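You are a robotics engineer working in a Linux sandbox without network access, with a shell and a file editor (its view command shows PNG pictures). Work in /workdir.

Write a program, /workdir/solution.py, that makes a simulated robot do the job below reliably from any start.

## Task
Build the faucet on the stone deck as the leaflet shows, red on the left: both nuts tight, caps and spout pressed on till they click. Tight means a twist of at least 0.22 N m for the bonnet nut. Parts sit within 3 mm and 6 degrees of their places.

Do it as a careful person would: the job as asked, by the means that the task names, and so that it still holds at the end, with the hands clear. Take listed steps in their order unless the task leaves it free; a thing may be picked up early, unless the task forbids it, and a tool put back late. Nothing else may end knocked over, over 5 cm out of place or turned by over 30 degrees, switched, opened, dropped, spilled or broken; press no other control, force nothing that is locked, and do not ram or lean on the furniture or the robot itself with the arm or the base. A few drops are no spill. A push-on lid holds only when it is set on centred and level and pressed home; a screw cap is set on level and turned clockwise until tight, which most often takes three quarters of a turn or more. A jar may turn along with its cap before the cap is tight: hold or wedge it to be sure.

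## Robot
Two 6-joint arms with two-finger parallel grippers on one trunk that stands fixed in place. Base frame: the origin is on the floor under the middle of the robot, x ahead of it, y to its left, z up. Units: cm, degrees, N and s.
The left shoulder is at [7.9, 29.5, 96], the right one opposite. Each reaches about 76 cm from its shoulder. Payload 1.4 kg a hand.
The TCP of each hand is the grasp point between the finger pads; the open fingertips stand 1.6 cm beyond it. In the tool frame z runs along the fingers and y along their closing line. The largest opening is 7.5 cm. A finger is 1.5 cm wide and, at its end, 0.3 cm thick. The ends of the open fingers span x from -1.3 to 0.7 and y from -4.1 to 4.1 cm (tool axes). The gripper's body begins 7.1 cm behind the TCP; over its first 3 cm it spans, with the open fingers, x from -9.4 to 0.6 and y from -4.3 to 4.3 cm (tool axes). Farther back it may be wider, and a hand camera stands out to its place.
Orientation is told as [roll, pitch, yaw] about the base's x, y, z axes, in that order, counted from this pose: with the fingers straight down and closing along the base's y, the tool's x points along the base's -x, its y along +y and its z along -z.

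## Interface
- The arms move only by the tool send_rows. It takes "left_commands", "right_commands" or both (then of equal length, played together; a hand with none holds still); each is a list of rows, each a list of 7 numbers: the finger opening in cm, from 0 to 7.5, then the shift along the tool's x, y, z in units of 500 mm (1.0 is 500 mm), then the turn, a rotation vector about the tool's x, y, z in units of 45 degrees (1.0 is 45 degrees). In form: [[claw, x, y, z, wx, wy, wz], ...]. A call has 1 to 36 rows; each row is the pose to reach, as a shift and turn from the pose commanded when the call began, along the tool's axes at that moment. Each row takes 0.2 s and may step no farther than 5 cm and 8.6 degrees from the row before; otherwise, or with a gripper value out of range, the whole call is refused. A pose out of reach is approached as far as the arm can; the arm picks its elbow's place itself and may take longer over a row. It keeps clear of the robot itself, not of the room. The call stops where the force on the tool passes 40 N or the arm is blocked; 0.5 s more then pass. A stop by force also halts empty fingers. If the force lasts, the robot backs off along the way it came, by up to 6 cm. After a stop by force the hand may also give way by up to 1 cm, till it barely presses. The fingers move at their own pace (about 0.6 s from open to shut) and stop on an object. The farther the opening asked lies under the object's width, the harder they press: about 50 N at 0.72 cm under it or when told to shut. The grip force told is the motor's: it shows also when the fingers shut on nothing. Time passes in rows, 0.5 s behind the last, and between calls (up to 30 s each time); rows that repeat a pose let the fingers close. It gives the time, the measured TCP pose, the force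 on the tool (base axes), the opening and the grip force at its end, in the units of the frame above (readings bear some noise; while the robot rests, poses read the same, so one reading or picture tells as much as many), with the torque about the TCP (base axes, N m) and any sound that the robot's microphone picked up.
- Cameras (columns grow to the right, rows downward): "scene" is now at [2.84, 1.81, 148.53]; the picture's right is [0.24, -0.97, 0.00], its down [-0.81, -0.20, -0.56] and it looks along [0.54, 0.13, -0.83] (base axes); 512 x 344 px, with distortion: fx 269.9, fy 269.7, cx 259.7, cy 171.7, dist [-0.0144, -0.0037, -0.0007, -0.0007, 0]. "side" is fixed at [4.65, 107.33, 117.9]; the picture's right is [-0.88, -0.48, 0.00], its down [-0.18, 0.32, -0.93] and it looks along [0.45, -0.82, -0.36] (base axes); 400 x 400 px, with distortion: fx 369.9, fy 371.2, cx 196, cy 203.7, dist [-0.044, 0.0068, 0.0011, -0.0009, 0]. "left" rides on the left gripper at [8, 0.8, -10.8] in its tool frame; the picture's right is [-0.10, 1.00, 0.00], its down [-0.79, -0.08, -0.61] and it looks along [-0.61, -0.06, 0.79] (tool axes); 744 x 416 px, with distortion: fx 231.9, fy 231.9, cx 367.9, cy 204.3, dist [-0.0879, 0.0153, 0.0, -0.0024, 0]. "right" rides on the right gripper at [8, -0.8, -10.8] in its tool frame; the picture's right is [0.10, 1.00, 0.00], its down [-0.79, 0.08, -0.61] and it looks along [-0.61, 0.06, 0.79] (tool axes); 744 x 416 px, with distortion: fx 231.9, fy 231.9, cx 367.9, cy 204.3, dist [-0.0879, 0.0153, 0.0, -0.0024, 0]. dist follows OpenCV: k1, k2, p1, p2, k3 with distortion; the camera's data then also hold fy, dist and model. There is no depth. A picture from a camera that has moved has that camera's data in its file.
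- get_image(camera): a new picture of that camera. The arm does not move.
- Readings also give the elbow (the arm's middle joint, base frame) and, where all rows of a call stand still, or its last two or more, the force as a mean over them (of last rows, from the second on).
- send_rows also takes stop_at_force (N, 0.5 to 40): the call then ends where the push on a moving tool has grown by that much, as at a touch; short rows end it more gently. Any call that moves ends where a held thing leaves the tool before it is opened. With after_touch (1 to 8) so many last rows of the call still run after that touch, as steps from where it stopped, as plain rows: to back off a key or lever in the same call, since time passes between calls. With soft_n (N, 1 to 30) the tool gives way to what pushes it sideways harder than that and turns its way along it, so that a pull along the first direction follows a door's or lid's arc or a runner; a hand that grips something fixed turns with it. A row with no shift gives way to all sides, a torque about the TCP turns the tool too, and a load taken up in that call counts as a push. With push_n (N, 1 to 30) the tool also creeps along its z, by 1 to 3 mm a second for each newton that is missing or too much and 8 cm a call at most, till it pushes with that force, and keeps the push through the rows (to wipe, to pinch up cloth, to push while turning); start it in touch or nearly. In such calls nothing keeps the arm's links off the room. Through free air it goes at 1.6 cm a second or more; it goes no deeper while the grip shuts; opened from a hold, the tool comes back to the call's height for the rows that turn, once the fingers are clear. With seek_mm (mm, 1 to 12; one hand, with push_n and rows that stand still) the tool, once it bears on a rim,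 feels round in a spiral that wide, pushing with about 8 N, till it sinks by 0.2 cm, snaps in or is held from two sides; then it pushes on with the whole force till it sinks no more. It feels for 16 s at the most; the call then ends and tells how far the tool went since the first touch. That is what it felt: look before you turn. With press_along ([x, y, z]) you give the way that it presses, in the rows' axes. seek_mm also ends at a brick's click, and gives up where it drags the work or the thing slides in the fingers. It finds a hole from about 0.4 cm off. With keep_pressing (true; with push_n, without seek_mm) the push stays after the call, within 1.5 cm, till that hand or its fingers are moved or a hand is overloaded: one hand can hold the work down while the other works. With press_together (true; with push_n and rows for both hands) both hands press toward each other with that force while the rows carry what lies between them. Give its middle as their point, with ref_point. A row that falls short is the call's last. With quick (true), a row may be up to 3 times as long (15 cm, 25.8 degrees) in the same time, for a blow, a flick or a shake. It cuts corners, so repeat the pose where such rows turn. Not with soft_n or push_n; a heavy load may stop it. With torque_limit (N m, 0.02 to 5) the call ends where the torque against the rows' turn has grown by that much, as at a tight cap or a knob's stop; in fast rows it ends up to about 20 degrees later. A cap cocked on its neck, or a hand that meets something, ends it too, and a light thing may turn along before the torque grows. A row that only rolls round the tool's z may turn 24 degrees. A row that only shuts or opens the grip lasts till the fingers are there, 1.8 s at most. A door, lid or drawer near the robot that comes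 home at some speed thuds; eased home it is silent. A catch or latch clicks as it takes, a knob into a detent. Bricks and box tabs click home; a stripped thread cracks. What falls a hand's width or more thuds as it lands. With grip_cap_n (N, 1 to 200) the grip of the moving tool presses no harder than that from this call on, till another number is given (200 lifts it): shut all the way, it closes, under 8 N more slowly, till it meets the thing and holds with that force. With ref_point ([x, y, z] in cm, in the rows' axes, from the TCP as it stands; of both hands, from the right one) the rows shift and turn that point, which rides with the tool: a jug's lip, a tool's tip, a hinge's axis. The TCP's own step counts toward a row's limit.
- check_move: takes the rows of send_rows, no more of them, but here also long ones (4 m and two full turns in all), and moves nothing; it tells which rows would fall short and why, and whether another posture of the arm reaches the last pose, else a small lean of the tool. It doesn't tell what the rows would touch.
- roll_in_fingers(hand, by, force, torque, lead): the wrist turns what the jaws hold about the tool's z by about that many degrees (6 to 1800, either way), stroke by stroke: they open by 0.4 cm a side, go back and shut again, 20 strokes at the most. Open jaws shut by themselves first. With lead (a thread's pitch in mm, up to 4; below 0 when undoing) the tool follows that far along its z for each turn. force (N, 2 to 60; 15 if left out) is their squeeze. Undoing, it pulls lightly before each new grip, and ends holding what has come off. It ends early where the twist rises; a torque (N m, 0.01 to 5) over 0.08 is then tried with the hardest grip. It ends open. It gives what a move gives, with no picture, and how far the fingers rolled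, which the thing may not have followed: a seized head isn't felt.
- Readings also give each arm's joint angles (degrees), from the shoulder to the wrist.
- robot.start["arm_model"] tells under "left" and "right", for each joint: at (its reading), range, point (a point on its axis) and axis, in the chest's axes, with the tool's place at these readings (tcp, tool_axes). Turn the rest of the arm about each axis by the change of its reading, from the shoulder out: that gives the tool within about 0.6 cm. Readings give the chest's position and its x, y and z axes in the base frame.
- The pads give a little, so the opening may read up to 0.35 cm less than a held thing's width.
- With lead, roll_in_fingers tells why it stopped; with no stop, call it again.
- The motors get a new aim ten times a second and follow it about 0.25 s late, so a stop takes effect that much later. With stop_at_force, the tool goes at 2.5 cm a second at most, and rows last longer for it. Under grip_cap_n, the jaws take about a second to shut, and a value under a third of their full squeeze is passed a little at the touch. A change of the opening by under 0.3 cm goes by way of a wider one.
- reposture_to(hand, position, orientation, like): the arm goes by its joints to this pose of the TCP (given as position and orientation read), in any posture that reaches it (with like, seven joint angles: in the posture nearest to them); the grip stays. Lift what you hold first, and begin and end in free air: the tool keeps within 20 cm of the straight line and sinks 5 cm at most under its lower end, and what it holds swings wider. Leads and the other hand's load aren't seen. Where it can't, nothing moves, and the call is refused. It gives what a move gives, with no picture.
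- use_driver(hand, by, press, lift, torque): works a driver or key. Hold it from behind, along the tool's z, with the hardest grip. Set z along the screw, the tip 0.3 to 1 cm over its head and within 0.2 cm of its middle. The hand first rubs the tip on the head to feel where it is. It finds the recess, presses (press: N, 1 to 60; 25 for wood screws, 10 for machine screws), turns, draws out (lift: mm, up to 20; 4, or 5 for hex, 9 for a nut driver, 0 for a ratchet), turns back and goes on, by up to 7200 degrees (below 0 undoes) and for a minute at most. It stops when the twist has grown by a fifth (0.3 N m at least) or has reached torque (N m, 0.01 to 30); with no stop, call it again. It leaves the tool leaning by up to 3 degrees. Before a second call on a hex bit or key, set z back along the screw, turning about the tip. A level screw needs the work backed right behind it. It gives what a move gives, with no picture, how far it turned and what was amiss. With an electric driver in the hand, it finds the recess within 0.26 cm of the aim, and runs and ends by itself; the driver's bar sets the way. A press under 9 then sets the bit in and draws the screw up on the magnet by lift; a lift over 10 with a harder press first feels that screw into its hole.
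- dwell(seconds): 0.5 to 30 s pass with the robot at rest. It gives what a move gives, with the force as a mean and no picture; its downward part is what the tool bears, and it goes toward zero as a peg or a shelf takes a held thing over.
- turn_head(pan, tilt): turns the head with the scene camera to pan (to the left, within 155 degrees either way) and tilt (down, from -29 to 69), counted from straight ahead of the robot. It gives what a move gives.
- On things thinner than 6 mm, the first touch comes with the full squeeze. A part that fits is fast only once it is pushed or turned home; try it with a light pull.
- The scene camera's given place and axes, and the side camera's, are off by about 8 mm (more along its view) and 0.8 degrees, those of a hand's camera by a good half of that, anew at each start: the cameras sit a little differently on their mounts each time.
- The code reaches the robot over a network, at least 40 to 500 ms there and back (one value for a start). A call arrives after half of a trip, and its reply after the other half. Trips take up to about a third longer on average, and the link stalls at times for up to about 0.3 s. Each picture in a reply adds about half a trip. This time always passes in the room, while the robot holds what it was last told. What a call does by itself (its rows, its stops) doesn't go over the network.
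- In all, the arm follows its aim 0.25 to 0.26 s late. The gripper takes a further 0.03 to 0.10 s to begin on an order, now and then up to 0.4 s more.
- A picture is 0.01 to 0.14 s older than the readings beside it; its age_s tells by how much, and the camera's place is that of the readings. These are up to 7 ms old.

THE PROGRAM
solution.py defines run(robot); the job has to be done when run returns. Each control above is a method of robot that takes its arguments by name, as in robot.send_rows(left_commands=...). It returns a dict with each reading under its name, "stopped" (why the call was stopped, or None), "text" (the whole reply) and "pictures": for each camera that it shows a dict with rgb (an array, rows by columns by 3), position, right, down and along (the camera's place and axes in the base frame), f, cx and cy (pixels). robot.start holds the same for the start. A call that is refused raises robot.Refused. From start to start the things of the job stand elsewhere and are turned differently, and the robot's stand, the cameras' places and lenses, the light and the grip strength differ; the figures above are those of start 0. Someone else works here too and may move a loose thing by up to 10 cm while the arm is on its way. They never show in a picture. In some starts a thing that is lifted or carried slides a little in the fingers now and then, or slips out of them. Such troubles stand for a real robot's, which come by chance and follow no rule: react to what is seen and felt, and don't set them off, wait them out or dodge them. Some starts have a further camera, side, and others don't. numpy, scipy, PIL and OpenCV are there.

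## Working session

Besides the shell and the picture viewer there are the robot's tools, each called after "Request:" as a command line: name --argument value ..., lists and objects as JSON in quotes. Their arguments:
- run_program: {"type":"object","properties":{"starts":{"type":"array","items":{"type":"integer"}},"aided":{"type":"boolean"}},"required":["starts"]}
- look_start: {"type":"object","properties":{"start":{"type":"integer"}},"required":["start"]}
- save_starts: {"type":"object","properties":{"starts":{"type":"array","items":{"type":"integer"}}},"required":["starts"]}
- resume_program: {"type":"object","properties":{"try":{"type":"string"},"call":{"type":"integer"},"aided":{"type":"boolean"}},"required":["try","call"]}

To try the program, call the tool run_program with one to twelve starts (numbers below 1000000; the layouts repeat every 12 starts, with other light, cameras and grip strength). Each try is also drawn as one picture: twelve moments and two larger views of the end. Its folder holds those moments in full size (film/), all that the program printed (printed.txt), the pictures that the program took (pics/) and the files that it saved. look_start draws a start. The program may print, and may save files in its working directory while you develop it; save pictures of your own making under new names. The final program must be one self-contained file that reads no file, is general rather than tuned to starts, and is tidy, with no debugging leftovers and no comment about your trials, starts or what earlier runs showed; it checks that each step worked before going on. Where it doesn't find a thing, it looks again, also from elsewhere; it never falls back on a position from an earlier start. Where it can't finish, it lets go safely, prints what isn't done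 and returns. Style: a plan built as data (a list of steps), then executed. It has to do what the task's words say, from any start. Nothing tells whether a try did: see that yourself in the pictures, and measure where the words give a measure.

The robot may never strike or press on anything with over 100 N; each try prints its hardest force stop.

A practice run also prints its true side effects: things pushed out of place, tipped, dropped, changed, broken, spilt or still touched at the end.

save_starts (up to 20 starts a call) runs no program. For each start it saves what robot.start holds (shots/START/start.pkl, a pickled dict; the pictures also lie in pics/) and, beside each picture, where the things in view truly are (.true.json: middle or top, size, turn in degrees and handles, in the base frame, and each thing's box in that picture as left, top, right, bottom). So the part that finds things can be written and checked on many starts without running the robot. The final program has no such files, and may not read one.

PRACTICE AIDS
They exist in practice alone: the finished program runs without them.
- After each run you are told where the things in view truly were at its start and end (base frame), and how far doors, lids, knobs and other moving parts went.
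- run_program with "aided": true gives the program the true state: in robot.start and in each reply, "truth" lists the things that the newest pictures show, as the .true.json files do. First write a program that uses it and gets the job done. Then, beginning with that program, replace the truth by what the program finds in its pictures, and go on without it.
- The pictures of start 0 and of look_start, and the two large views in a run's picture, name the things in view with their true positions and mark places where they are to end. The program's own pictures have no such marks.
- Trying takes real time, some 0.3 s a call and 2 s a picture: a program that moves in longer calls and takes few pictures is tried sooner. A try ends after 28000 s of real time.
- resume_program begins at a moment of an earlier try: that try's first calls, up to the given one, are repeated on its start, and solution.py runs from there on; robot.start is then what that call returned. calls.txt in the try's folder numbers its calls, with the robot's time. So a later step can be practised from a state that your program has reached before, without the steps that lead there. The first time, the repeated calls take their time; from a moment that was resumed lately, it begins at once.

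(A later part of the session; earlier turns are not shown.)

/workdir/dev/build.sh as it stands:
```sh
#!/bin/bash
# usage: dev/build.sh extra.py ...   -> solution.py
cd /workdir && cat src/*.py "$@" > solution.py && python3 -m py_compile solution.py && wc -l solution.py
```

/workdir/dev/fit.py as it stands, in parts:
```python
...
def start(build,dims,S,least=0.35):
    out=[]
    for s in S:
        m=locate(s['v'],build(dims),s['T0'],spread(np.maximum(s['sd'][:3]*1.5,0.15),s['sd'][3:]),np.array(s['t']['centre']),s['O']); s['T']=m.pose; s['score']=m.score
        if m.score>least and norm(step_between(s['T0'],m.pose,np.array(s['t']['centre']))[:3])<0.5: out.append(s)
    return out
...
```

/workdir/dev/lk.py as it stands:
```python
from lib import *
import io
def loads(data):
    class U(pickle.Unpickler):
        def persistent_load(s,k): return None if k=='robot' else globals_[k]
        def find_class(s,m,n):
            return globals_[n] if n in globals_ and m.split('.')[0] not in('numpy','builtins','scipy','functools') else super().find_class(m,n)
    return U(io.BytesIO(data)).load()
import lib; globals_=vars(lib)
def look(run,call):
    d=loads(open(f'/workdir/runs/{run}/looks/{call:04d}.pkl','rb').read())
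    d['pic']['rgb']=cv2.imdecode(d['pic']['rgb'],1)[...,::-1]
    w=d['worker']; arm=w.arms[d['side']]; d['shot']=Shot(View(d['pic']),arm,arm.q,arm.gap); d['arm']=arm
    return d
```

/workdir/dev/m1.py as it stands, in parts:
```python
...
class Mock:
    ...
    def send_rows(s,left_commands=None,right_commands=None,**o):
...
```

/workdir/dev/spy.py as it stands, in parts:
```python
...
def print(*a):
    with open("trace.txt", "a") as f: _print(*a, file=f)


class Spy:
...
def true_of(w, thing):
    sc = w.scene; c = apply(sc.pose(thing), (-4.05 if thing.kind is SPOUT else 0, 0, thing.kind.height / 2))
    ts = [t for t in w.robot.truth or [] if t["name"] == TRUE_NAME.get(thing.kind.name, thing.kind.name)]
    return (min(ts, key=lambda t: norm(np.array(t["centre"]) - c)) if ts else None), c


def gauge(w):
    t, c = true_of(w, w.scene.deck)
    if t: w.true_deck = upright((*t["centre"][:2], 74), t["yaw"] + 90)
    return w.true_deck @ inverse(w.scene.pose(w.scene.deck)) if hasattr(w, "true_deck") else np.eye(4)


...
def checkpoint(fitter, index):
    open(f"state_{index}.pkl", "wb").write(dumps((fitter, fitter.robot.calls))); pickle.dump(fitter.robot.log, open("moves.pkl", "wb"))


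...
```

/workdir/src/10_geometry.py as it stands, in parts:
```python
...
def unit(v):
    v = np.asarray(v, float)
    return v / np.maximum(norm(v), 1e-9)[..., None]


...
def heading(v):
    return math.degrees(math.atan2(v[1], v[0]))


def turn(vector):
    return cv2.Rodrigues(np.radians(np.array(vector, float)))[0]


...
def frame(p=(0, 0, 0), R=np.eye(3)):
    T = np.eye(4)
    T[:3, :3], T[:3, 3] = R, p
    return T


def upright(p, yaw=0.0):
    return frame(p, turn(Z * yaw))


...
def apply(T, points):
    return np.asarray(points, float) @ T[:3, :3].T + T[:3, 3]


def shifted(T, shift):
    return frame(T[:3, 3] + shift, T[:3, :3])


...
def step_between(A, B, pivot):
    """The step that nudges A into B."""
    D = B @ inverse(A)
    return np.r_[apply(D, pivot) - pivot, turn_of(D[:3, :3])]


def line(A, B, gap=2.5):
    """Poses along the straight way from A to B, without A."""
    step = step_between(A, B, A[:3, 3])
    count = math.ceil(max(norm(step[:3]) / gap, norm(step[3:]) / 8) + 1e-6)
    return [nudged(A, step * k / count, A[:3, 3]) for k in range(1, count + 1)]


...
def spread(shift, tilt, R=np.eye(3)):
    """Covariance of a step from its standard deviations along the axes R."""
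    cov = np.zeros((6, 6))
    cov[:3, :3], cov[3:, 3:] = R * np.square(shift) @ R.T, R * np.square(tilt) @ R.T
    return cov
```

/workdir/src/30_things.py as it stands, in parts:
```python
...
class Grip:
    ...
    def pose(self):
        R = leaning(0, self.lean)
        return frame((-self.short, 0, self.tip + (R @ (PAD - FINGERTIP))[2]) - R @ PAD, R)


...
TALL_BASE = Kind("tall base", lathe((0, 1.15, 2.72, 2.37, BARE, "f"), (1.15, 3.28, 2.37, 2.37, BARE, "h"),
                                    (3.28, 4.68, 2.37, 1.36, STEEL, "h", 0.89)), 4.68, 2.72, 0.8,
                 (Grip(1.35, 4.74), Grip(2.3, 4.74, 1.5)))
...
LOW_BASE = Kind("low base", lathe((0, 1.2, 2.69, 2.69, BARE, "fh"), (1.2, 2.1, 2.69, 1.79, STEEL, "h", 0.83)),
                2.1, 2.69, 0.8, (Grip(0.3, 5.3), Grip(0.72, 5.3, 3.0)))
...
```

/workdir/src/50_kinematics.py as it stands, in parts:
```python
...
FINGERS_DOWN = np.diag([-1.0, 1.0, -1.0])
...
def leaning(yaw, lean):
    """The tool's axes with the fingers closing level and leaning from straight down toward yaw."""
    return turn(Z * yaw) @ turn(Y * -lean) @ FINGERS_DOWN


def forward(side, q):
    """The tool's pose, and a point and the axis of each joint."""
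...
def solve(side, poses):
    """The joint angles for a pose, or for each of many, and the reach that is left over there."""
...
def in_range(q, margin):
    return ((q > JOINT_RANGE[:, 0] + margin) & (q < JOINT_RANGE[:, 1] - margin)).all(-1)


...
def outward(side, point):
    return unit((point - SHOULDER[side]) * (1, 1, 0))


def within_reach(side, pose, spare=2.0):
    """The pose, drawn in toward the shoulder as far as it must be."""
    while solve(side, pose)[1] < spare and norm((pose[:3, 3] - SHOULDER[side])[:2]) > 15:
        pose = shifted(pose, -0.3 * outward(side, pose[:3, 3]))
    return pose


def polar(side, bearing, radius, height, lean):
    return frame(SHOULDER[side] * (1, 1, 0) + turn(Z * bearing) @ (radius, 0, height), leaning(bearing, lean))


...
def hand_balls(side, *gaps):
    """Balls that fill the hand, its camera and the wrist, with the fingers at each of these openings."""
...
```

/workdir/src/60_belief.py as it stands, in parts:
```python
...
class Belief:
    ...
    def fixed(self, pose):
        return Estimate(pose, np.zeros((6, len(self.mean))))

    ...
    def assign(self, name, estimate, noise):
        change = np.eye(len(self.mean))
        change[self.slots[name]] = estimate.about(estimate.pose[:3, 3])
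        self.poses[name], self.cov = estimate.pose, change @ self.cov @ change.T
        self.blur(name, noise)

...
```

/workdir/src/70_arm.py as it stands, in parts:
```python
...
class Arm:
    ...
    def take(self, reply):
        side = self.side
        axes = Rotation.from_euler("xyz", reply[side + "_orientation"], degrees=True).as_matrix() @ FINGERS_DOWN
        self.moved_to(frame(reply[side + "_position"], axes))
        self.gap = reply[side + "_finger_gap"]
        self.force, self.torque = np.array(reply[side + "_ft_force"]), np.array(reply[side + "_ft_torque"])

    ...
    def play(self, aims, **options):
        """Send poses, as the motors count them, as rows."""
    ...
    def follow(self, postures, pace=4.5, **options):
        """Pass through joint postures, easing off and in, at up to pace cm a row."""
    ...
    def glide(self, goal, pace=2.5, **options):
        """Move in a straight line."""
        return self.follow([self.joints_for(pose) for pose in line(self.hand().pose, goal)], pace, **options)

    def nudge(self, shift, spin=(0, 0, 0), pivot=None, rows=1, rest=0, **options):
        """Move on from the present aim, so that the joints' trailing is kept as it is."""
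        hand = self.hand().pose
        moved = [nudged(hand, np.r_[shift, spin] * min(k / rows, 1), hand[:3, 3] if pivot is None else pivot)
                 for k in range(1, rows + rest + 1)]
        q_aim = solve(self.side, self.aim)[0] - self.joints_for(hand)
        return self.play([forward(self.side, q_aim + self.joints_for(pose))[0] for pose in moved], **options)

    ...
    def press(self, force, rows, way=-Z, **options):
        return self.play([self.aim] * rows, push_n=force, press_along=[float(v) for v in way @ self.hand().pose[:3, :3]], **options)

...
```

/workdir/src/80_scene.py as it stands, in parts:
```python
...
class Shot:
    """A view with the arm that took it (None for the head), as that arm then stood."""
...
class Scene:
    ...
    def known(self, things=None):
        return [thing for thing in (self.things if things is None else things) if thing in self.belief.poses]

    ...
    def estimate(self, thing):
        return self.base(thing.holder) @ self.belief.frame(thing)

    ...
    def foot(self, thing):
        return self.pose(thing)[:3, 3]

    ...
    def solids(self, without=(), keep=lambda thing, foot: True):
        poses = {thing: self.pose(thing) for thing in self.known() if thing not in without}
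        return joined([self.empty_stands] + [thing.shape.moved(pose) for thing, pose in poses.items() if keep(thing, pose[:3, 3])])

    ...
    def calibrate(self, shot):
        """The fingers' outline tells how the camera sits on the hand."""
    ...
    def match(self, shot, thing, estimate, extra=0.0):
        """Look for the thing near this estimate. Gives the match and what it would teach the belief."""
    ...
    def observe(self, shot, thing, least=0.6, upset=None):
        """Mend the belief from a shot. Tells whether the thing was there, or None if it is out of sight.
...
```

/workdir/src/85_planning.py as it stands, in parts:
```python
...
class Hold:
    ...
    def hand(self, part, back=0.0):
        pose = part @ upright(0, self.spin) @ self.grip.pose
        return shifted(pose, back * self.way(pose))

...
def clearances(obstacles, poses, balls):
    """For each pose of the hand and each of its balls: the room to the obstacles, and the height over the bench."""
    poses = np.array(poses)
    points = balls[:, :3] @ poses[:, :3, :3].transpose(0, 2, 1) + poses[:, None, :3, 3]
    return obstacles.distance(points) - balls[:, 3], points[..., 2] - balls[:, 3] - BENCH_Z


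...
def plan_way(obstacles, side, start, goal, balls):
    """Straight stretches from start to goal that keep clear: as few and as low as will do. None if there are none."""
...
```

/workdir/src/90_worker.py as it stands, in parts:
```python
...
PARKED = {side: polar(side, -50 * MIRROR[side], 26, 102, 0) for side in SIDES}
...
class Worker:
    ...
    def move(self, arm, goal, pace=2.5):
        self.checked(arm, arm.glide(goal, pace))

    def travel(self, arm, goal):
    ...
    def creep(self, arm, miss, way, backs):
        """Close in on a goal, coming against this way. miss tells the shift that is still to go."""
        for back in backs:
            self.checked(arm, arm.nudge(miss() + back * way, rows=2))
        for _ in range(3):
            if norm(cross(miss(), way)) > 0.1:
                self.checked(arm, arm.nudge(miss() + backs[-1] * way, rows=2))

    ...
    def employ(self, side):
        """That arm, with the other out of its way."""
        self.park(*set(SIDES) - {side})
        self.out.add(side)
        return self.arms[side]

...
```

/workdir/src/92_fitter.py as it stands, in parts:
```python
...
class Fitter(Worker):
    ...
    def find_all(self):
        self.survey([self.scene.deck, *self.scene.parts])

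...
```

```bash
cd /workdir; cat > dev/x7.py <<'E'


def euler_of(T):
    return [float(v) for v in Rotation.from_matrix(T[:3, :3] @ FINGERS_DOWN.T).as_euler("xyz", degrees=True)]


def dev_txt(arm):
    s = step_between(arm.aim, arm.read, arm.aim[:3, 3]); return f"dev {s[:3]} {s[3:]} F {arm.force} q {w_q(arm)}"


def w_q(arm):
    return arm.robot.last[arm.side + "_joint angles"]


def dyn(w):
    w.find_all(); sc = w.scene; arm = w.employ("right"); r = w.robot
    A = forward("right", [39, 22, 94, 49, 139, 78])[0]; B = forward("right", [27, 53, 44, 33, 103, 14])[0]
    A, B = shifted(A, Z * 2), shifted(B, Z * 2)
    def deck_seen():
        shot = Shot(arm.look(), arm, arm.q, arm.gap)
        m, _ = sc.match(shot, sc.deck, sc.estimate(sc.deck), spread(1.5, 2))
        print("    t", r.time, "read", arm.read[:3, 3], "deck off", (m.pose - sc.pose(sc.deck))[:3, 3], f"{m.score:.2f}")
    for pace in (3.5, 3.5, 2.0):
        w.travel(arm, A); arm.follow([solve("right", p)[0] for p in line(arm.aim, B)], pace); print("pace", pace, dev_txt(arm), r.time)
        for k in range(3): deck_seen()
        r.dwell(seconds=1); deck_seen()
    P = polar("right", 10, 45, 96, 30); w.travel(arm, P); print("at P", dev_txt(arm))
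    rows = [[7.5, 0.02, 0, 0, 0, 0, 0]]
    print(r.check_move(right_commands=rows)["text"])
    for k in range(2):
        r.send_rows(right_commands=[[7.5, 0.03, 0.01, 0, 0.05, 0, 0.08]]); arm.take(r.last); print("desynced", dev_txt(arm), r.time)
        goal = arm.read if k else arm.aim
        rep = r.reposture_to(hand="right", position=[float(v) for v in goal[:3, 3]], orientation=euler_of(goal), like=w_q(arm))
        arm.aim = goal; arm.take(rep); print("repostured", dev_txt(arm), r.time, list(rep))
        for Q in (polar("right", -30, 45, 96, 30), P): arm.glide(Q, 4.5); print("  moved", dev_txt(arm))
    for force in (1, 3):
        arm.press(force, 5); print("pressed", r.last["text"]); print(dev_txt(arm))
        arm.press(force, 5, way=Z); print(dev_txt(arm))
    print(r.dwell(seconds=0.5)["text"])


def hook_pose(side, tip, lean, roll):
    R = leaning(heading(outward(side, tip)), lean) @ turn(Z * roll)
    return frame(tip - R @ (0.1, 0, 1.6), R)


def drag(w, kind, side, lean, roll, way, dist, stepl, ahead=0.3, force=2, sink=0.3):
    sc = w.scene; thing = max((t for t in sc.known(sc.parts) if t.kind is kind), key=lambda t: sc.foot(t)[0])
    arm = w.employ(side); arm.claw = 0.0
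    def goal(up): return hook_pose(side, sc.foot(thing) + Z * (kind.height + up) + ahead * outward(side, sc.foot(thing)), lean, roll)
    print("DRAG", kind.name, sc.foot(thing), "spare", solve(side, goal(0))[1], solve(side, goal(0))[0])
    w.travel(arm, within_reach(side, goal(5), 1.5)); w.look(arm, sc.deck, thing)
    w.move(arm, within_reach(side, goal(2), 0.9), 1.0); w.look(arm, thing)
    w.creep(arm, lambda: (goal(0) - arm.hand().pose)[:3, 3], Z, (1.2, 0.7, 0.35)); w.look(arm, thing)
    def state(tag):
        arm.look(); t, _ = true_of(w, thing); tip = apply(arm.hand().pose, (0.1, 0, 1.6))
        print(f"  {tag} call {w.robot.calls} tip {apply(gauge(w), tip)} F {arm.force} true {t and (t['centre'], t['tilt'])} spare {solve(side, arm.read)[1]:.1f}")
    state("over")
    if force: arm.press(force, 5); state("pressed")
    else: arm.nudge(-Z * (0.35 + sink), rows=2); state("sunk")
    level = arm.hand().pose[2, 3]
    for k in range(round(dist / stepl)):
        arm.nudge(unit(way) * stepl + Z * np.clip(level - arm.hand().pose[2, 3], -0.2, 0.2), rows=max(2, round(stepl / 0.5))); state(f"drag {k}")
        sc.belief.poses[thing] = shifted(sc.belief.poses[thing], unit(way) * stepl)
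    arm.nudge(Z * 3 - outward(side, sc.foot(thing)) * 1.5, rows=3); state("off"); w.look(arm, thing); arm.claw = 7.5


def run(robot):
    spy = Spy(robot); start = int(os.getcwd().split("start")[-1]); w = Fitter(spy); spy.worker = w
    try:
        if start == 9: dyn(w)
        else:
            w.find_all()
            if start == 1: drag(w, TALL_BASE, "right", 68, 90, (-0.5, -0.85, 0), 5, 1, ahead=0.4, force=2)
            if start == 13: drag(w, TALL_BASE, "right", 68, -90, (-1, 0, 0), 2, 0.5, ahead=0.6, force=0, sink=0.45)
            if start in (11, 23):
                drag(w, TALL_BASE, "left", 50, 90 if start == 11 else -90, (0, 1, 0), 20, 2.5, ahead=0.5, force=2 * (start == 11), sink=0.8)
                drag(w, LOW_BASE, "left", 66, 90 if start == 11 else -90, (-0.2, -1, 0), 10, 2.5, ahead=0.4, force=2 * (start == 11), sink=0.5)
    except Exception: print(traceback.format_exc())
    checkpoint(w, "end")
E
dev/build.sh dev/spy.py dev/x7.py; cd dev; cat > g4.py <<'E'
from lib import *
exec(open('x7.py').read().split('def hook_pose')[1].split('def drag')[0].join(['def hook_pose','']))
for side,p in (('right',(76,-6.3,78.7)),('left',(77.1,51.8,76.1)),('left',(71,13.6,78.7))):
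    p=np.array(p); p=p+0.4*outward(side,p)
    for lean in (45,50,60,66,70,75):
        for roll in (90,-90):
            H=hook_pose(side,p,lean,roll); q,sp=solve(side,H); b=hand_balls(side,0.0); pz=(apply(H,b[:,:3])[:,2]-b[:,3])
            print(side,lean,roll,f'{sp:.1f}',q.round(0),f'low {pz[b[:,2]<-1.5].min()-74:.1f}') if sp>0 else None
E
python3 g4.py
```

```text
2057 solution.py
right 60 90 1.1 [14. 83. 38. -1. 86. 88.] low 5.5
right 60 -90 1.1 [ 23.  83.  38.  -1.  94. -88.] low 5.5
right 66 90 2.1 [ 14.  82.  46. -14.  86.  88.] low 4.4
right 66 -90 2.1 [ 23.  82.  46. -14.  94. -88.] low 4.4
right 70 90 2.5 [ 14.  83.  49. -22.  86.  88.] low 3.7
right 70 -90 2.5 [ 23.  83.  49. -22.  94. -88.] low 3.7
right 75 90 2.7 [ 14.  84.  51. -30.  86.  89.] low 2.7
right 75 -90 2.7 [ 23.  84.  51. -30.  94. -89.] low 2.7
left 60 90 0.4 [-13.  91.  28.   1.  94. -88.] low 2.9
left 60 -90 0.4 [-21.  91.  28.   1.  86.  88.] low 2.9
left 66 90 1.2 [-13.  89.  38. -13.  94. -88.] low 1.8
left 66 -90 1.2 [-21.  89.  38. -13.  86.  88.] low 1.8
left 70 90 1.5 [-13.  89.  42. -21.  94. -88.] low 1.1
left 70 -90 1.5 [-22.  89.  42. -21.  86.  88.] low 1.1
left 75 90 1.6 [-13.  91.  43. -29.  94. -89.] low 0.1
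left 75 -90 1.6 [-22.  91.  43. -29.  86.  89.] low 0.1
left 45 90 4.1 [ 19.  67.  60.   9.  93. -87.] low 6.2
left 45 -90 4.1 [ 9. 67. 60.  9. 87. 87.] low 6.2
left 50 90 5.6 [ 19.  65.  68.  -2.  94. -87.] low 6.0
left 50 -90 5.6 [ 9. 65. 68. -2. 86. 87.] low 6.0
left 60 90 8.0 [ 19.  64.  78. -23.  94. -88.] low 5.5
left 60 -90 8.0 [  9.  64.  78. -23.  86.  88.] low 5.5
left 66 90 8.8 [ 19.  66.  82. -34.  95. -88.] low 4.4
left 66 -90 8.8 [  9.  66.  82. -34.  85.  88.] low 4.4
left 70 90 9.2 [ 19.  68.  83. -41.  95. -88.] low 3.7
left 70 -90 9.2 [  9.  68.  83. -41.  85.  88.] low 3.7
left 75 90 9.4 [ 19.  70.  84. -49.  95. -89.] low 2.7
left 75 -90 9.4 [  9.  70.  84. -49.  85.  89.] low 2.7
```

```bash
cd /workdir; sed -i 's/drag(w, TALL_BASE, "right", 68, 90/drag(w, TALL_BASE, "right", 62, 90/' dev/x7.py; dev/build.sh dev/spy.py dev/x7.py
```

```text
2057 solution.py
```

Request:
run_program --starts '[1,9,11,13,23]' --aided true

```text
start 1: the program ran to its end; ended at 79 s after 43 calls; force stops 0; side effects: fa spout is still touched; picture: runs/015_start1/film.png
truly, at the start (base frame, cm): faucet deck middle [61.8, 14.6, 80.2], turned -91.0 degrees; red cartridge middle [49.0, 19.3, 77.9], turned -17.0 degrees; tall handle base middle [45.8, 32.9, 76.3], turned -19.0 degrees; cross handle middle [49.2, 44.5, 75.5], turned -125.0 degrees; blue cartridge middle [47.7, 3.7, 77.9], turned -67.0 degrees; tall handle base middle [76.0, -6.3, 76.3], turned 151.0 degrees; cross handle middle [41.4, 19.1, 75.1], turned -104.0 degrees; spout gasket middle [63.6, 56.0, 75.5], turned -91.0 degrees; low spout base middle [41.6, 59.6, 75.4], turned 157.0 degrees; lift rod middle [50.5, -22.5, 79.1], turned -90.0 degrees; bonnet nut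 middle [56.9, 44.6, 75.3], turned -91.0 degrees; red index cap middle [54.3, 60.1, 75.1], turned 142.0 degrees; bonnet nut middle [52.6, -12.7, 75.3], turned -31.0 degrees; blue index cap middle [44.6, -21.9, 75.1], turned 35.0 degrees; gooseneck spout middle [62.3, -22.0, 81.4], turned -90.0 degrees; white rod cap middle [43.5, -37.3, 75.1], turned -94.0 degrees
truly, at the end (base frame, cm): faucet deck middle [61.8, 14.6, 80.2], turned -91.0 degrees; red cartridge middle [49.0, 19.3, 77.9], turned -17.0 degrees; tall handle base middle [45.8, 32.9, 76.3], turned -19.0 degrees; cross handle middle [49.2, 44.5, 75.5], turned -125.0 degrees; blue cartridge middle [47.7, 3.7, 77.9], turned -67.0 degrees; tall handle base middle [73.7, -9.8, 76.3], turned 146.0 degrees; cross handle middle [41.4, 19.1, 75.1], turned -104.0 degrees; spout gasket middle [63.6, 56.0, 75.5], turned -91.0 degrees; low spout base middle [41.6, 59.6, 75.4], turned 157.0 degrees; lift rod middle [50.2, -23.1, 79.1], turned -91.0 degrees; bonnet nut middle [56.9, 44.6, 75.3], turned -91.0 degrees; red index cap middle [54.3, 60.1, 75.1], turned 142.0 degrees; bonnet nut middle [52.5, -13.3, 75.3], turned -33.0 degrees; blue index cap middle [44.3, -22.4, 75.1], turned 33.0 degrees; gooseneck spout middle [62.0, -23.3, 81.4], turned -89.0 degrees; white rod cap middle [43.5, -37.3, 75.1], turned -94.0 degrees

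start 9: the program ran to its end; ended at 28 s after 17 calls; force stops 0; side effects: none; picture: runs/015_start9/film.png
truly, at the start (base frame, cm): faucet deck middle [66.1, 6.7, 80.2], turned -85.0 degrees; red cartridge middle [51.5, 15.7, 77.9], turned -14.0 degrees; tall handle base middle [48.7, 7.5, 76.3], turned -118.0 degrees; cross handle middle [47.7, 24.5, 75.1], turned -105.0 degrees; blue cartridge middle [45.3, -29.1, 77.9], turned 76.0 degrees; tall handle base middle [53.4, -44.1, 76.3], turned -72.0 degrees; cross handle middle [45.9, -12.7, 75.2], turned 45.0 degrees; spout gasket middle [69.0, 46.4, 75.5], turned -93.0 degrees; low spout base middle [55.0, 32.9, 75.4], turned -1.0 degrees; lift rod middle [58.0, -32.5, 79.1], turned -89.0 degrees; bonnet nut middle [62.6, 31.6, 75.3], turned 179.0 degrees; red index cap middle [53.5, 44.4, 75.1], turned 43.0 degrees; bonnet nut middle [61.2, -22.7, 75.3], turned 168.0 degrees; blue index cap middle [50.9, -28.9, 75.1], turned -89.0 degrees; gooseneck spout middle [69.8, -31.8, 81.4], turned -89.0 degrees; white rod cap middle [45.6, -44.5, 75.1], turned 151.0 degrees
truly, at the end (base frame, cm): faucet deck middle [66.1, 6.7, 80.2], turned -85.0 degrees; red cartridge middle [51.5, 15.7, 77.9], turned -14.0 degrees; tall handle base middle [48.7, 7.5, 76.3], turned -118.0 degrees; cross handle middle [47.7, 24.5, 75.1], turned -105.0 degrees; blue cartridge middle [45.3, -29.1, 77.9], turned 76.0 degrees; tall handle base middle [53.4, -44.1, 76.3], turned -72.0 degrees; cross handle middle [45.9, -12.7, 75.2], turned 45.0 degrees; spout gasket middle [69.0, 46.4, 75.5], turned -93.0 degrees; low spout base middle [55.0, 32.9, 75.4], turned -1.0 degrees; lift rod middle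 [58.0, -32.5, 79.1], turned -89.0 degrees; bonnet nut middle [62.6, 31.6, 75.3], turned 179.0 degrees; red index cap middle [53.5, 44.4, 75.1], turned 43.0 degrees; bonnet nut middle [61.2, -22.7, 75.3], turned 168.0 degrees; blue index cap middle [50.9, -28.9, 75.1], turned -89.0 degrees; gooseneck spout middle [69.8, -31.8, 81.4], turned -89.0 degrees; white rod cap middle [45.6, -44.5, 75.1], turned 151.0 degrees

start 11: the program ran to its end; ended at 111 s after 49 calls; force stops 0; side effects: none; picture: runs/015_start11/film.png
truly, at the start (base frame, cm): faucet deck middle [56.9, 15.3, 80.2], turned -93.0 degrees; red cartridge middle [41.9, 19.5, 77.9], turned -143.0 degrees; tall handle base middle [50.1, 50.8, 76.7], turned 142.0 degrees; cross handle middle [39.9, 30.7, 75.1], turned -29.0 degrees; blue cartridge middle [50.3, -33.2, 77.9], turned -138.0 degrees; tall handle base middle [71.2, 13.6, 76.3], turned -104.0 degrees; cross handle middle [43.2, 11.9, 75.1], turned 92.0 degrees; spout gasket middle [65.0, 53.5, 75.5], turned -90.0 degrees; low spout base middle [77.1, 51.8, 75.1], turned -6.0 degrees; lift rod middle [50.5, -22.5, 79.1], turned -90.0 degrees; bonnet nut middle [61.8, 40.6, 75.3], turned 120.0 degrees; red index cap middle [42.6, 43.7, 75.1], turned -37.0 degrees; bonnet nut middle [59.0, -6.6, 75.3], turned 41.0 degrees; blue index cap middle [52.4, -15.6, 75.1], turned -112.0 degrees; gooseneck spout middle [62.3, -22.0, 81.4], turned -90.0 degrees; white rod cap middle [38.0, -21.7, 75.1], turned 36.0 degrees
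truly, at the end (base frame, cm): faucet deck middle [56.9, 15.3, 80.2], turned -93.0 degrees; red cartridge middle [41.9, 19.5, 77.9], turned -143.0 degrees; tall handle base middle [50.1, 50.8, 76.7], turned 142.0 degrees; cross handle middle [39.9, 30.7, 75.1], turned -29.0 degrees; blue cartridge middle [50.3, -33.2, 77.9], turned -138.0 degrees; tall handle base middle [71.2, 13.6, 76.3], turned -104.0 degrees; cross handle middle [43.2, 11.9, 75.1], turned 92.0 degrees; spout gasket middle [65.0, 53.5, 75.5], turned -90.0 degrees; low spout base middle [77.1, 51.8, 75.1], turned -6.0 degrees; lift rod middle [50.5, -22.5, 79.1], turned -90.0 degrees; bonnet nut middle [61.8, 40.6, 75.3], turned 120.0 degrees; red index cap middle [42.6, 43.7, 75.1], turned -37.0 degrees; bonnet nut middle [59.0, -6.6, 75.3], turned 41.0 degrees; blue index cap middle [52.4, -15.6, 75.1], turned -112.0 degrees; gooseneck spout middle [62.3, -22.0, 81.4], turned -90.0 degrees; white rod cap middle [38.0, -21.7, 75.1], turned 36.0 degrees

start 13: the program ran to its end; ended at 68 s after 27 calls; force stops 1, the hardest at 40 N; side effects: fa deck is still touched; picture: runs/015_start13/film.png
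truly, at the start (base frame, cm): faucet deck middle [61.8, 14.6, 80.2], turned -91.0 degrees; red cartridge middle [49.0, 19.3, 77.9], turned -17.0 degrees; tall handle base middle [45.8, 32.9, 76.3], turned -19.0 degrees; cross handle middle [49.2, 44.5, 75.5], turned -125.0 degrees; blue cartridge middle [47.7, 3.7, 77.9], turned -67.0 degrees; tall handle base middle [76.0, -6.3, 76.3], turned 151.0 degrees; cross handle middle [41.4, 19.1, 75.1], turned -104.0 degrees; spout gasket middle [63.6, 56.0, 75.5], turned -91.0 degrees; low spout base middle [41.6, 59.6, 75.4], turned 157.0 degrees; lift rod middle [50.5, -22.5, 79.1], turned -90.0 degrees; bonnet nut middle [56.9, 44.6, 75.3], turned -91.0 degrees; red index cap middle [54.3, 60.1, 75.1], turned 142.0 degrees; bonnet nut middle [52.6, -12.7, 75.3], turned -31.0 degrees; blue index cap middle [44.6, -21.9, 75.1], turned 35.0 degrees; gooseneck spout middle [62.3, -22.0, 81.4], turned -90.0 degrees; white rod cap middle [43.5, -37.3, 75.1], turned -94.0 degrees
truly, at the end (base frame, cm): faucet deck middle [61.8, 14.6, 80.2], turned -91.0 degrees; red cartridge middle [49.0, 19.3, 77.9], turned -17.0 degrees; tall handle base middle [45.8, 32.9, 76.3], turned -19.0 degrees; cross handle middle [49.2, 44.5, 75.5], turned -125.0 degrees; blue cartridge middle [47.7, 3.7, 77.9], turned -67.0 degrees; tall handle base middle [76.0, -6.3, 76.3], turned 151.0 degrees; cross handle middle [41.4, 19.1, 75.1], turned -104.0 degrees; spout gasket middle [63.6, 56.0, 75.5], turned -91.0 degrees; low spout base middle [41.6, 59.6, 75.4], turned 157.0 degrees; lift rod middle [50.5, -22.5, 79.1], turned -90.0 degrees; bonnet nut middle [56.9, 44.6, 75.3], turned -91.0 degrees; red index cap middle [54.3, 60.1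, 75.1], turned 142.0 degrees; bonnet nut middle [52.6, -12.7, 75.3], turned -31.0 degrees; blue index cap middle [44.6, -21.9, 75.1], turned 35.0 degrees; gooseneck spout middle [62.3, -22.0, 81.4], turned -90.0 degrees; white rod cap middle [43.5, -37.3, 75.1], turned -94.0 degrees

start 23: the program ran to its end; ended at 124 s after 49 calls; force stops 0; side effects: none; picture: runs/015_start23/film.png
truly, at the start (base frame, cm): faucet deck middle [56.9, 15.2, 80.2], turned -93.0 degrees; red cartridge middle [41.9, 19.5, 77.9], turned -143.0 degrees; tall handle base middle [50.1, 50.8, 76.7], turned 142.0 degrees; cross handle middle [40.0, 30.7, 75.1], turned -29.0 degrees; blue cartridge middle [50.3, -33.2, 77.9], turned -138.0 degrees; tall handle base middle [71.2, 13.6, 76.3], turned -104.0 degrees; cross handle middle [43.2, 11.9, 75.1], turned 92.0 degrees; spout gasket middle [65.0, 53.5, 75.5], turned -90.0 degrees; low spout base middle [77.1, 51.8, 75.1], turned -6.0 degrees; lift rod middle [50.5, -22.5, 79.1], turned -90.0 degrees; bonnet nut middle [61.8, 40.6, 75.3], turned 120.0 degrees; red index cap middle [42.6, 43.7, 75.1], turned -37.0 degrees; bonnet nut middle [59.0, -6.6, 75.3], turned 41.0 degrees; blue index cap middle [52.4, -15.6, 75.1], turned -112.0 degrees; gooseneck spout middle [62.3, -22.0, 81.4], turned -90.0 degrees; white rod cap middle [38.0, -21.7, 75.1], turned 36.0 degrees
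truly, at the end (base frame, cm): faucet deck middle [56.9, 15.2, 80.2], turned -93.0 degrees; red cartridge middle [41.9, 19.5, 77.9], turned -143.0 degrees; tall handle base middle [50.1, 50.8, 76.7], turned 142.0 degrees; cross handle middle [40.0, 30.7, 75.1], turned -29.0 degrees; blue cartridge middle [50.3, -33.2, 77.9], turned -138.0 degrees; tall handle base middle [71.2, 13.6, 76.3], turned -104.0 degrees; cross handle middle [43.2, 11.9, 75.1], turned 92.0 degrees; spout gasket middle [65.0, 53.5, 75.5], turned -90.0 degrees; low spout base middle [77.1, 51.8, 75.1], turned -6.0 degrees; lift rod middle [50.5, -22.5, 79.1], turned -90.0 degrees; bonnet nut middle [61.8, 40.6, 75.3], turned 120.0 degrees; red index cap middle [42.6, 43.7, 75.1], turned -37.0 degrees; bonnet nut middle [59.0, -6.6, 75.3], turned 41.0 degrees; blue index cap middle [52.4, -15.6, 75.1], turned -112.0 degrees; gooseneck spout middle [62.3, -22.0, 81.4], turned -90.0 degrees; white rod cap middle [38.0, -21.7, 75.1], turned 36.0 degrees
```

```bash
cd /workdir; for s in 1 9 11 13 23; do echo == $s; cut -c1-200 runs/015_start$s/trace.txt | grep -v "^  off\|surveyed" | tail -32; done
```

```text
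== 1
DRAG tall base [75.88 -4.02 73.86] spare 0.8294078788872383 [16.02 86.08 34.33 -2.34 86.14 87.94]
    look[20] d:-0.65 tb:T0.90/0.91 err [ 0.1  -0.01 -0.1 ] tilt 0/1
    look[22] tb:T0.95 err [ 0.14  0.   -0.12] tilt 0/1
    crept in 4, miss [-0.07 -0.01 -0.12]
    look[27] tb:T0.87/0.87 err [ 0.16 -0.   -0.13] tilt 0/1
  over call 28 tip [76.41 -6.09 78.84] F [-0.5  0.9  3.3] true ([76.0, -6.3, 76.3], 0) spare 0.7
    press[29] 2  F [-10.3  -2.    6.3] gap 0.0 foot 
  pressed call 30 tip [76.58 -6.04 78.48] F [-10.3  -2.    6.3] true ([76.2, -6.2, 76.3], 0) spare 0.7
  drag 0 call 32 tip [76.41 -6.65 78.62] F [13.5  4.9 -2.2] true ([76.0, -6.5, 76.4], 0) spare 1.3
  drag 1 call 34 tip [75.89 -7.4  78.61] F [11.7  4.1 -2.6] true ([75.5, -7.3, 76.4], 0) spare 2.0
  drag 2 call 36 tip [75.45 -8.27 78.6 ] F [10.9  3.8 -1.4] true ([75.0, -8.1, 76.4], 0) spare 2.7
  drag 3 call 38 tip [74.89 -9.03 78.57] F [11.1  4.8 -1.8] true ([74.4, -8.8, 76.4], 0) spare 3.4
  drag 4 call 40 tip [74.31 -9.72 78.57] F [ 9.6  3.  -2.6] true ([73.8, -9.4, 76.4], 0) spare 4.1
    look[43] tb:T0.77/0.87 err [ 0.66 -0.3  -0.12] tilt 0/1
== 9
Traceback (most recent call last):
  File "solution.py", line 2048, in run
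    if start == 9: dyn(w)
                   ~~~^^^
  File "solution.py", line 2001, in dyn
    w.travel(arm, A); arm.follow([solve("right", p)[0] for p in line(arm.aim, B)], pace); print("pace", pace, dev_txt(arm), r.time)
    ~~~~~~~~^^^^^^^^
  File "solution.py", line 1408, in travel
    raise Mishap(f"the {arm.side} hand has no clear way")
<run_path>.Mishap: the right hand has no clear way

== 11
Traceback (most recent call last):
  File "solution.py", line 2050, in run
    w.find_all()
    ~~~~~~~~~~^^
  File "solution.py", line 1623, in find_all
    self.survey([self.scene.deck, *self.scene.parts])
    ~~~~~~~~~~~^^^^^^^^^^^^^^^^^^^^^^^^^^^^^^^^^^^^^^
  File "solution.py", line 1866, in <lambda>
    setattr(cls, name, lambda self, *a, **k: f(old, self, *a, **k))
                                             ~^^^^^^^^^^^^^^^^^^^^
  File "solution.py", line 1947, in _
    try: old(self, things)
         ~~~^^^^^^^^^^^^^^
  File "solution.py", line 1475, in survey
    raise Mishap("cannot find the " + ", ".join(thing.kind.name for thing in things if not scene.known([thing])))
<run_path>.Mishap: cannot find the red index cap

== 13
DRAG tall base [75.89 -4.2  73.86] spare 1.4942363198862836 [ 24.68  85.51  41.4  -14.85  94.1  -88.34]
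    look[20] d:-0.00 tb:T0.97 err [ 0.07 -0.03 -0.06] tilt 0/1
    look[22] tb:T1.00 err [ 0.12 -0.05 -0.09] tilt 0/1
    [27] stopped in row 2 (right hand): the force on the tool passed its limit at 40 N (the readings are from after the stop); the commanded pose is now the measured one
Traceback (most recent call last):
  File "solution.py", line 2052, in run
    if start == 13: drag(w, TALL_BASE, "right", 68, -90, (-1, 0, 0), 2, 0.5, ahead=0.6, force=0, sink=0.45)
                    ~~~~^^^^^^^^^^^^^^^^^^^^^^^^^^^^^^^^^^^^^^^^^^^^^^^^^^^^^^^^^^^^^^^^^^^^^^^^^^^^^^^^^^^
  File "solution.py", line 2031, in drag
    w.creep(arm, lambda: (goal(0) - arm.hand().pose)[:3, 3], Z, (1.2, 0.7, 0.35)); w.look(arm, thing)
    ~~~~~~~^^^^^^^^^^^^^^^^^^^^^^^^^^^^^^^^^^^^^^^^^^^^^^^^^^^^^^^^^^^^^^^^^^^^^^
  File "solution.py", line 1866, in <lambda>
    setattr(cls, name, lambda self, *a, **k: f(old, self, *a, **k))
                                             ~^^^^^^^^^^^^^^^^^^^^
  File "solution.py", line 1912, in _
    n = self.robot.calls; old(self, arm, miss, way, backs); print(f"    crept in {self.robot.calls - n}, miss", miss() + way * backs[-1])
                          ~~~^^^^^^^^^^^^^^^^^^^^^^^^^^^^^
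  File "solution.py", line 1418, in creep
    self.checked(arm, arm.nudge(miss() + backs[-1] * way, rows=2))
    ~~~~~~~~~~~~^^^^^^^^^^^^^^^^^^^^^^^^^^^^^^^^^^^^^^^^^^^^^^^^^^
  File "solution.py", line 1396, in checked
    raise Mishap(reply["stopped"])
<run_path>.Mishap: stopped in row 2 (right hand): the force on the tool passed its limit at 40 N (the readings are from after the stop); the commanded pose is now the measured one

== 23
Traceback (most recent call last):
  File "solution.py", line 2050, in run
    w.find_all()
    ~~~~~~~~~~^^
  File "solution.py", line 1623, in find_all
    self.survey([self.scene.deck, *self.scene.parts])
    ~~~~~~~~~~~^^^^^^^^^^^^^^^^^^^^^^^^^^^^^^^^^^^^^^
  File "solution.py", line 1866, in <lambda>
    setattr(cls, name, lambda self, *a, **k: f(old, self, *a, **k))
                                             ~^^^^^^^^^^^^^^^^^^^^
  File "solution.py", line 1947, in _
    try: old(self, things)
         ~~~^^^^^^^^^^^^^^
  File "solution.py", line 1475, in survey
    raise Mishap("cannot find the " + ", ".join(thing.kind.name for thing in things if not scene.known([thing])))
<run_path>.Mishap: cannot find the red index cap
```

```bash
cd /workdir/dev; cat > g5.py <<'E'
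from lk import *
w,_=loads(open('../runs/015_start9/state_end.pkl','rb').read()); arm=w.arms['right']
A=shifted(forward("right",[39,22,94,49,139,78])[0],Z*2); print(arm.hand().pose[:3,3],A[:3,3])
print(solve('right',np.array(line(arm.hand().pose,A)))[0].round(0)[::3])
b=hand_balls('right',7.5); print(np.minimum(*clearances(w.scene.solids(),[arm.hand().pose,A],b)).min(1))
w,_=loads(open('../runs/015_start11/state_end.pkl','rb').read()); sc=w.scene
print([(t.kind.name,sc.foot(t).round(1)) for t in sc.known()])
E
python3 g5.py; ls ../runs/015_start11/looks ../runs/015_start11/pics | tr '\n' ' '; head -5 ../runs/015_start11/trace.txt | cut -c1-200
```

```text
[ 19.77 -48.35 102.18] [ 44.17 -11.61  96.07]
[[-48.   2.  94.  87.  91.   7.]
 [-31.  -8. 105.  77.  92.  22.]
 [-11. -13. 111.  68.  98.  40.]
 [  9. -10. 112.  61. 109.  56.]
 [ 24.  -1. 108.  56. 121.  67.]
 [ 34.  11.  99.  53. 132.  75.]]
[25.4  14.53]
[('deck', array([55.9, 16.2, 74. ])), ('tray', array([53.3, 48.8, 74. ])), ('tray', array([ 54.6, -15.1,  74.1])), ('empty holder', array([64.6, -8.9, 74.4])), ('empty holder', array([63.4, 43. , 74.3])), ('red cartridge', array([41. , 20.1, 74.1])), ('blue cartridge', array([ 50.5, -32.4,  74. ])), ('bonnet nut', array([60.2, 41.6, 74.4])), ('bonnet nut', array([58.5, -5.7, 74.4])), ('tall base', array([48.4, 51.5, 74.4])), ('tall base', array([70.2, 14.8, 73.8])), ('cross handle', array([38.6, 31.3, 74.1])), ('cross handle', array([42.3, 12.5, 74.1])), ('blue index cap', array([ 52.1, -14.7,  74.5])), ('gasket', array([63. , 54.5, 75.2])), ('low base', array([75. , 52.9, 73.8])), ('lift rod', array([ 50.4, -21.7,  74.6])), ('white rod cap', array([41.2, 44.3, 74.4])), ('spout', array([ 66.3, -20.9,  74.2]))]
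../runs/015_start11/looks: 0003.pkl 0005.pkl 0007.pkl 0010.pkl 0012.pkl 0014.pkl 0019.pkl 0021.pkl 0023.pkl 0026.pkl 0028.pkl 0030.pkl 0035.pkl 0037.pkl 0039.pkl 0042.pkl 0044.pkl 0046.pkl  ../runs/015_start11/pics: 000_left.json 000_left.png 000_right.json 000_right.png 000_scene.json 000_scene.png 000_side.json 000_side.png 004_left.json 004_left.png 006_left.json 006_left.png 009_left.json 009_left.png 013_right.json 013_right.png 015_right.json 015_right.png 018_right.json 018_right.png 022_scene.json 022_scene.png 025_left.json 025_left.png 027_left.json 027_left.png 029_left.json 029_left.png 034_right.json 034_right.png 036_right.json 036_right.png 039_right.json 039_right.png 043_scene.json 043_scene.png 046_left.json 046_left.png 048_left.json 048_left.png 051_left.json 051_left.png 055_right.json 055_right.png 057_right.json 057_right.png 060_right.json 060_right.png 064_scene.json 064_scene.png   surveyed, missing: ['red index cap']
  off: [('white rod cap', np.float64(65.5))]
Traceback (most recent call last):
  File "solution.py", line 2050, in run
    w.find_all()
```

```bash
cd /workdir/dev; cat > g5.py <<'E'
from lk import *
w,_=loads(open('../runs/015_start9/state_end.pkl','rb').read()); arm=w.arms['right']
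A=shifted(forward("right",[39,22,94,49,139,78])[0],Z*2); print(arm.hand().pose,A)
b=hand_balls('right',7.5); P=np.array(line(arm.hand().pose,A))
print(np.minimum(*clearances(w.scene.solids([None]),P,b)).min(1), solve('right',P)[1], in_range(solve('right',P)[0],2))
print(plan_way(w.scene.solids([None]),'right',arm.hand().pose,A,b))
E
python3 g5.py; cat e1.py
```

```text
[[ -0.58   0.81  -0.09  19.77]
 [  0.81   0.58   0.06 -48.35]
 [  0.11  -0.04  -0.99 102.18]
 [  0.     0.     0.     1.  ]] [[ -0.41   0.68   0.61  44.17]
 [  0.49   0.73  -0.48 -11.61]
 [ -0.77   0.1   -0.63  96.07]
 [  0.     0.     0.     1.  ]]
[25.11 24.82 24.52 23.14 21.62 20.27 19.15 18.29 17.73 17.47 17.55 17.3  16.96 16.97 15.77 15.12 14.82 14.53] [12.28 13.49 14.58 15.54 16.35 17.01 17.5  17.81 17.93 17.86 17.61 17.17 16.55 15.76 14.81 13.71 12.48 11.14] [False  True  True  True  True  True  True  True  True  True  True  True  True  True  True  True  True  True]
None
from data import *
import lib
class FakeRobot:
    def __init__(s,start): s.start=pickle.load(open(f'/workdir/shots/{start}/start.pkl','rb'))
NAMES={'faucet deck':'deck','tall handle base':'tall base','spout gasket':'gasket','low spout base':'low base','gooseneck spout':'spout'}
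def truth_of(start):
    out=[]
    for t in all_truth(start):
        T=upright((*t['centre'][:2],t['centre'][2]-HEIGHT[t['name']]/2),t['yaw']+90)
        out.append((NAMES.get(t['name'],t['name']),T@frame((4.05,0,0)) if 'goose' in t['name'] else T))
    return out
def setup(n,which=(1,2,6,7)):
    L=list(logs(f'013_start{n}')); sc=Scene(); rb=FakeRobot(n); arms={s:Arm(rb,sc.belief,s) for s in SIDES}
    head=Shot(View(L[0]['pic'])); sc.belief.assign('head',sc.belief.fixed(head.view.pose),spread((0.7,0.7,1.2),0.7,head.view.pose[:3,:3]))
    shots=[Shot(View(L[i]['pic']),arms[L[i]['side']],L[i]['q'],L[i]['gap']) for i in which]
    return sc,head,shots,arms
def gauge(sc,n):
    tr=truth_of(n); A=[];B=[]
    for th in sc.known():
        c=[T for name,T in tr if name==th.kind.name]
        if c:
            p=sc.foot(th); T=min(c,key=lambda T:norm(T[:3,3]-p))
            if norm(T[:3,3]-p)<3.5: A.append(p);B.append(T[:3,3])
    A=np.array(A);B=np.array(B); w=np.ones(len(A))
    for _ in range(6):
        a=np.average(A,0,w);b=np.average(B,0,w); u=(A-a)[:,0]+1j*(A-a)[:,1]; v=(B-b)[:,0]+1j*(B-b)[:,1]; G=frame(b*(1,1,0))@upright((0,0,0),np.degrees(np.angle((w*v*u.conj()).sum())))@frame(-a*(1,1,0))
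        w=1/(1+(norm(apply(G,A)-B)/0.25)**2)
    return G
def report(sc,n):
    tr=truth_of(n); out=[]; G=gauge(sc,n); es=[]
    for th in sc.things:
        if th not in sc.belief.poses: out.append(f'MISSING {th.kind.name}'); continue
        c=[T for name,T in tr if name==th.kind.name]
        if c:
            P=G@sc.pose(th); T=min(c,key=lambda T:norm(T[:3,3]-P[:3,3])); e=norm(T[:3,3]-P[:3,3]); dy=wrap(heading(P[:3,0])-heading(T[:3,0]),th.kind.period) if th.kind.period else 0; es.append(e)
            if e>0.5 or abs(dy)>4: out.append(f'{th.kind.name} {e:.2f}/{dy:.1f}')
    return f'med {np.median(es):.2f} '+'; '.join(out)
def survey(n):
    sc,head,shots,arms=setup(n); t0=time.process_time()
    for s in shots: sc.calibrate(s)
    t1=time.process_time(); sc.find([sc.deck],[head]+shots)
    seen=[sc.observe(s,sc.deck,0.7) for s in shots]; t2=time.process_time()
    sc.find(sc.trays,[head]+shots); t3=time.process_time()
    sc.find(sc.parts+sc.rings,[head]+shots); t4=time.process_time()
    print(n,f'cpu {t1-t0:.1f} {t2-t1:.1f} {t3-t2:.1f} {t4-t3:.1f}',''.join('-' if s is None else 'FT'[int(s)] for s in seen),report(sc,n),flush=True)
    return sc,head,shots
if __name__=='__main__':
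    for n in map(int,sys.argv[1:]): survey(n)
```

```bash
cd /workdir; cat > dev/x8.py <<'E'


def euler_of(T):
    return [float(v) for v in Rotation.from_matrix(T[:3, :3] @ FINGERS_DOWN.T).as_euler("xyz", degrees=True)]


def dev_txt(arm):
    s = step_between(arm.aim, arm.read, arm.aim[:3, 3]); return f"dev {s[:3]} {s[3:]} F {arm.force} q {w_q(arm)} t {arm.robot.time}"


def w_q(arm):
    return arm.robot.last[arm.side + "_joint angles"]


def run(robot):
    r = Spy(robot); start = int(os.getcwd().split("start")[-1]); w = Fitter(r); r.worker = w; sc = w.scene; arm = w.arms["right"]
    try:
        t = next(t for t in robot.start["truth"] if t["name"] == "faucet deck")
        sc.belief.assign(sc.deck, sc.belief.fixed(upright((*t["centre"][:2], 74), t["yaw"] + 90)), spread((1, 1, 0.05), (0.1, 0.1, 1)))
        w.arms["left"].glide(PARKED["left"], 4.5)
        A = forward("right", [39, 22, 94, 49, 139, 78])[0]; B = forward("right", [27, 53, 44, 33, 103, 14])[0]
        A, B = shifted(A, Z * 3), shifted(B, Z * 3 - X * 0.5)
        def deck_seen(learn=False):
            shot = Shot(arm.look(), arm, arm.q, arm.gap)
            if learn: sc.calibrate(shot); return print("   learn", sc.observe(shot, sc.deck))
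            m, _ = sc.match(shot, sc.deck, sc.estimate(sc.deck), spread(1.5, 2))
            print("    read", arm.read[:3, 3], "deck off", (m.pose - sc.pose(sc.deck))[:3, 3], f"{m.score:.2f}")
        arm.glide(within_reach("right", B, 4), 2.5); deck_seen(True)
        for pace in (3.5, 4.5, 2.0):
            arm.glide(A, 3.5); arm.follow([solve("right", p)[0] for p in line(arm.aim, B)], pace); print("pace", pace, dev_txt(arm))
            for k in range(2): deck_seen()
            r.dwell(seconds=1); deck_seen()
        P = polar("right", 10, 45, 96, 30); arm.glide(P); print("at P", dev_txt(arm))
        print(r.check_move(right_commands=[[7.5, 0.02, 0, 0, 0, 0, 0]])["text"])
        for k in range(2):
            r.send_rows(right_commands=[[7.5, 0.03, 0.01, 0, 0.05, 0, 0.08]]); arm.take(r.last); print("desynced", dev_txt(arm))
            goal = arm.read if k else arm.aim
            rep = r.reposture_to(hand="right", position=[float(v) for v in goal[:3, 3]], orientation=euler_of(goal), like=w_q(arm))
            arm.aim = goal; arm.take(rep); print("repostured", dev_txt(arm), rep["text"][-300:])
            for Q in (polar("right", -30, 45, 96, 30), P): arm.glide(Q, 4.5); print("  moved", dev_txt(arm))
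        arm.press(3, 5); print("pressed", r.last["text"]); print(dev_txt(arm))
        r.send_rows(right_commands=[[7.5, 0, 0, 0, 0, 0, 0]] * 2); arm.take(r.last); print("still", dev_txt(arm))
        arm.play([shifted(arm.aim, Z * 0.3)], stop_at_force=0.5); print("saf", dev_txt(arm))
    except Exception: print(traceback.format_exc())
E
dev/build.sh dev/spy.py dev/x8.py
```

```text
2021 solution.py
```

Request:
run_program --starts '[9]' --aided true

```text
start 9: the program ran to its end; ended at 59 s after 34 calls; force stops 0; side effects: none; picture: runs/016_start9/film.png
truly, at the start (base frame, cm): faucet deck middle [66.1, 6.7, 80.2], turned -85.0 degrees; red cartridge middle [51.5, 15.7, 77.9], turned -14.0 degrees; tall handle base middle [48.7, 7.5, 76.3], turned -118.0 degrees; cross handle middle [47.7, 24.5, 75.1], turned -105.0 degrees; blue cartridge middle [45.3, -29.1, 77.9], turned 76.0 degrees; tall handle base middle [53.4, -44.1, 76.3], turned -72.0 degrees; cross handle middle [45.9, -12.7, 75.2], turned 45.0 degrees; spout gasket middle [69.0, 46.4, 75.5], turned -93.0 degrees; low spout base middle [55.0, 32.9, 75.4], turned -1.0 degrees; lift rod middle [58.0, -32.5, 79.1], turned -89.0 degrees; bonnet nut middle [62.6, 31.6, 75.3], turned 179.0 degrees; red index cap middle [53.5, 44.4, 75.1], turned 43.0 degrees; bonnet nut middle [61.2, -22.7, 75.3], turned 168.0 degrees; blue index cap middle [50.9, -28.9, 75.1], turned -89.0 degrees; gooseneck spout middle [69.8, -31.8, 81.4], turned -89.0 degrees; white rod cap middle [45.6, -44.5, 75.1], turned 151.0 degrees
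truly, at the end (base frame, cm): faucet deck middle [66.1, 6.7, 80.2], turned -85.0 degrees; red cartridge middle [51.5, 15.7, 77.9], turned -14.0 degrees; tall handle base middle [48.7, 7.5, 76.3], turned -118.0 degrees; cross handle middle [47.7, 24.5, 75.1], turned -105.0 degrees; blue cartridge middle [45.3, -29.1, 77.9], turned 76.0 degrees; tall handle base middle [53.4, -44.1, 76.3], turned -72.0 degrees; cross handle middle [45.9, -12.7, 75.2], turned 45.0 degrees; spout gasket middle [69.0, 46.4, 75.5], turned -93.0 degrees; low spout base middle [55.0, 32.9, 75.4], turned -1.0 degrees; lift rod middle [58.0, -32.5, 79.1], turned -89.0 degrees; bonnet nut middle [62.6, 31.6, 75.3], turned 179.0 degrees; red index cap middle [53.5, 44.4, 75.1], turned 43.0 degrees; bonnet nut middle [61.2, -22.7, 75.3], turned 168.0 degrees; blue index cap middle [50.9, -28.9, 75.1], turned -89.0 degrees; gooseneck spout middle [69.8, -31.8, 81.4], turned -89.0 degrees; white rod cap middle [45.6, -44.5, 75.1], turned 151.0 degrees
```

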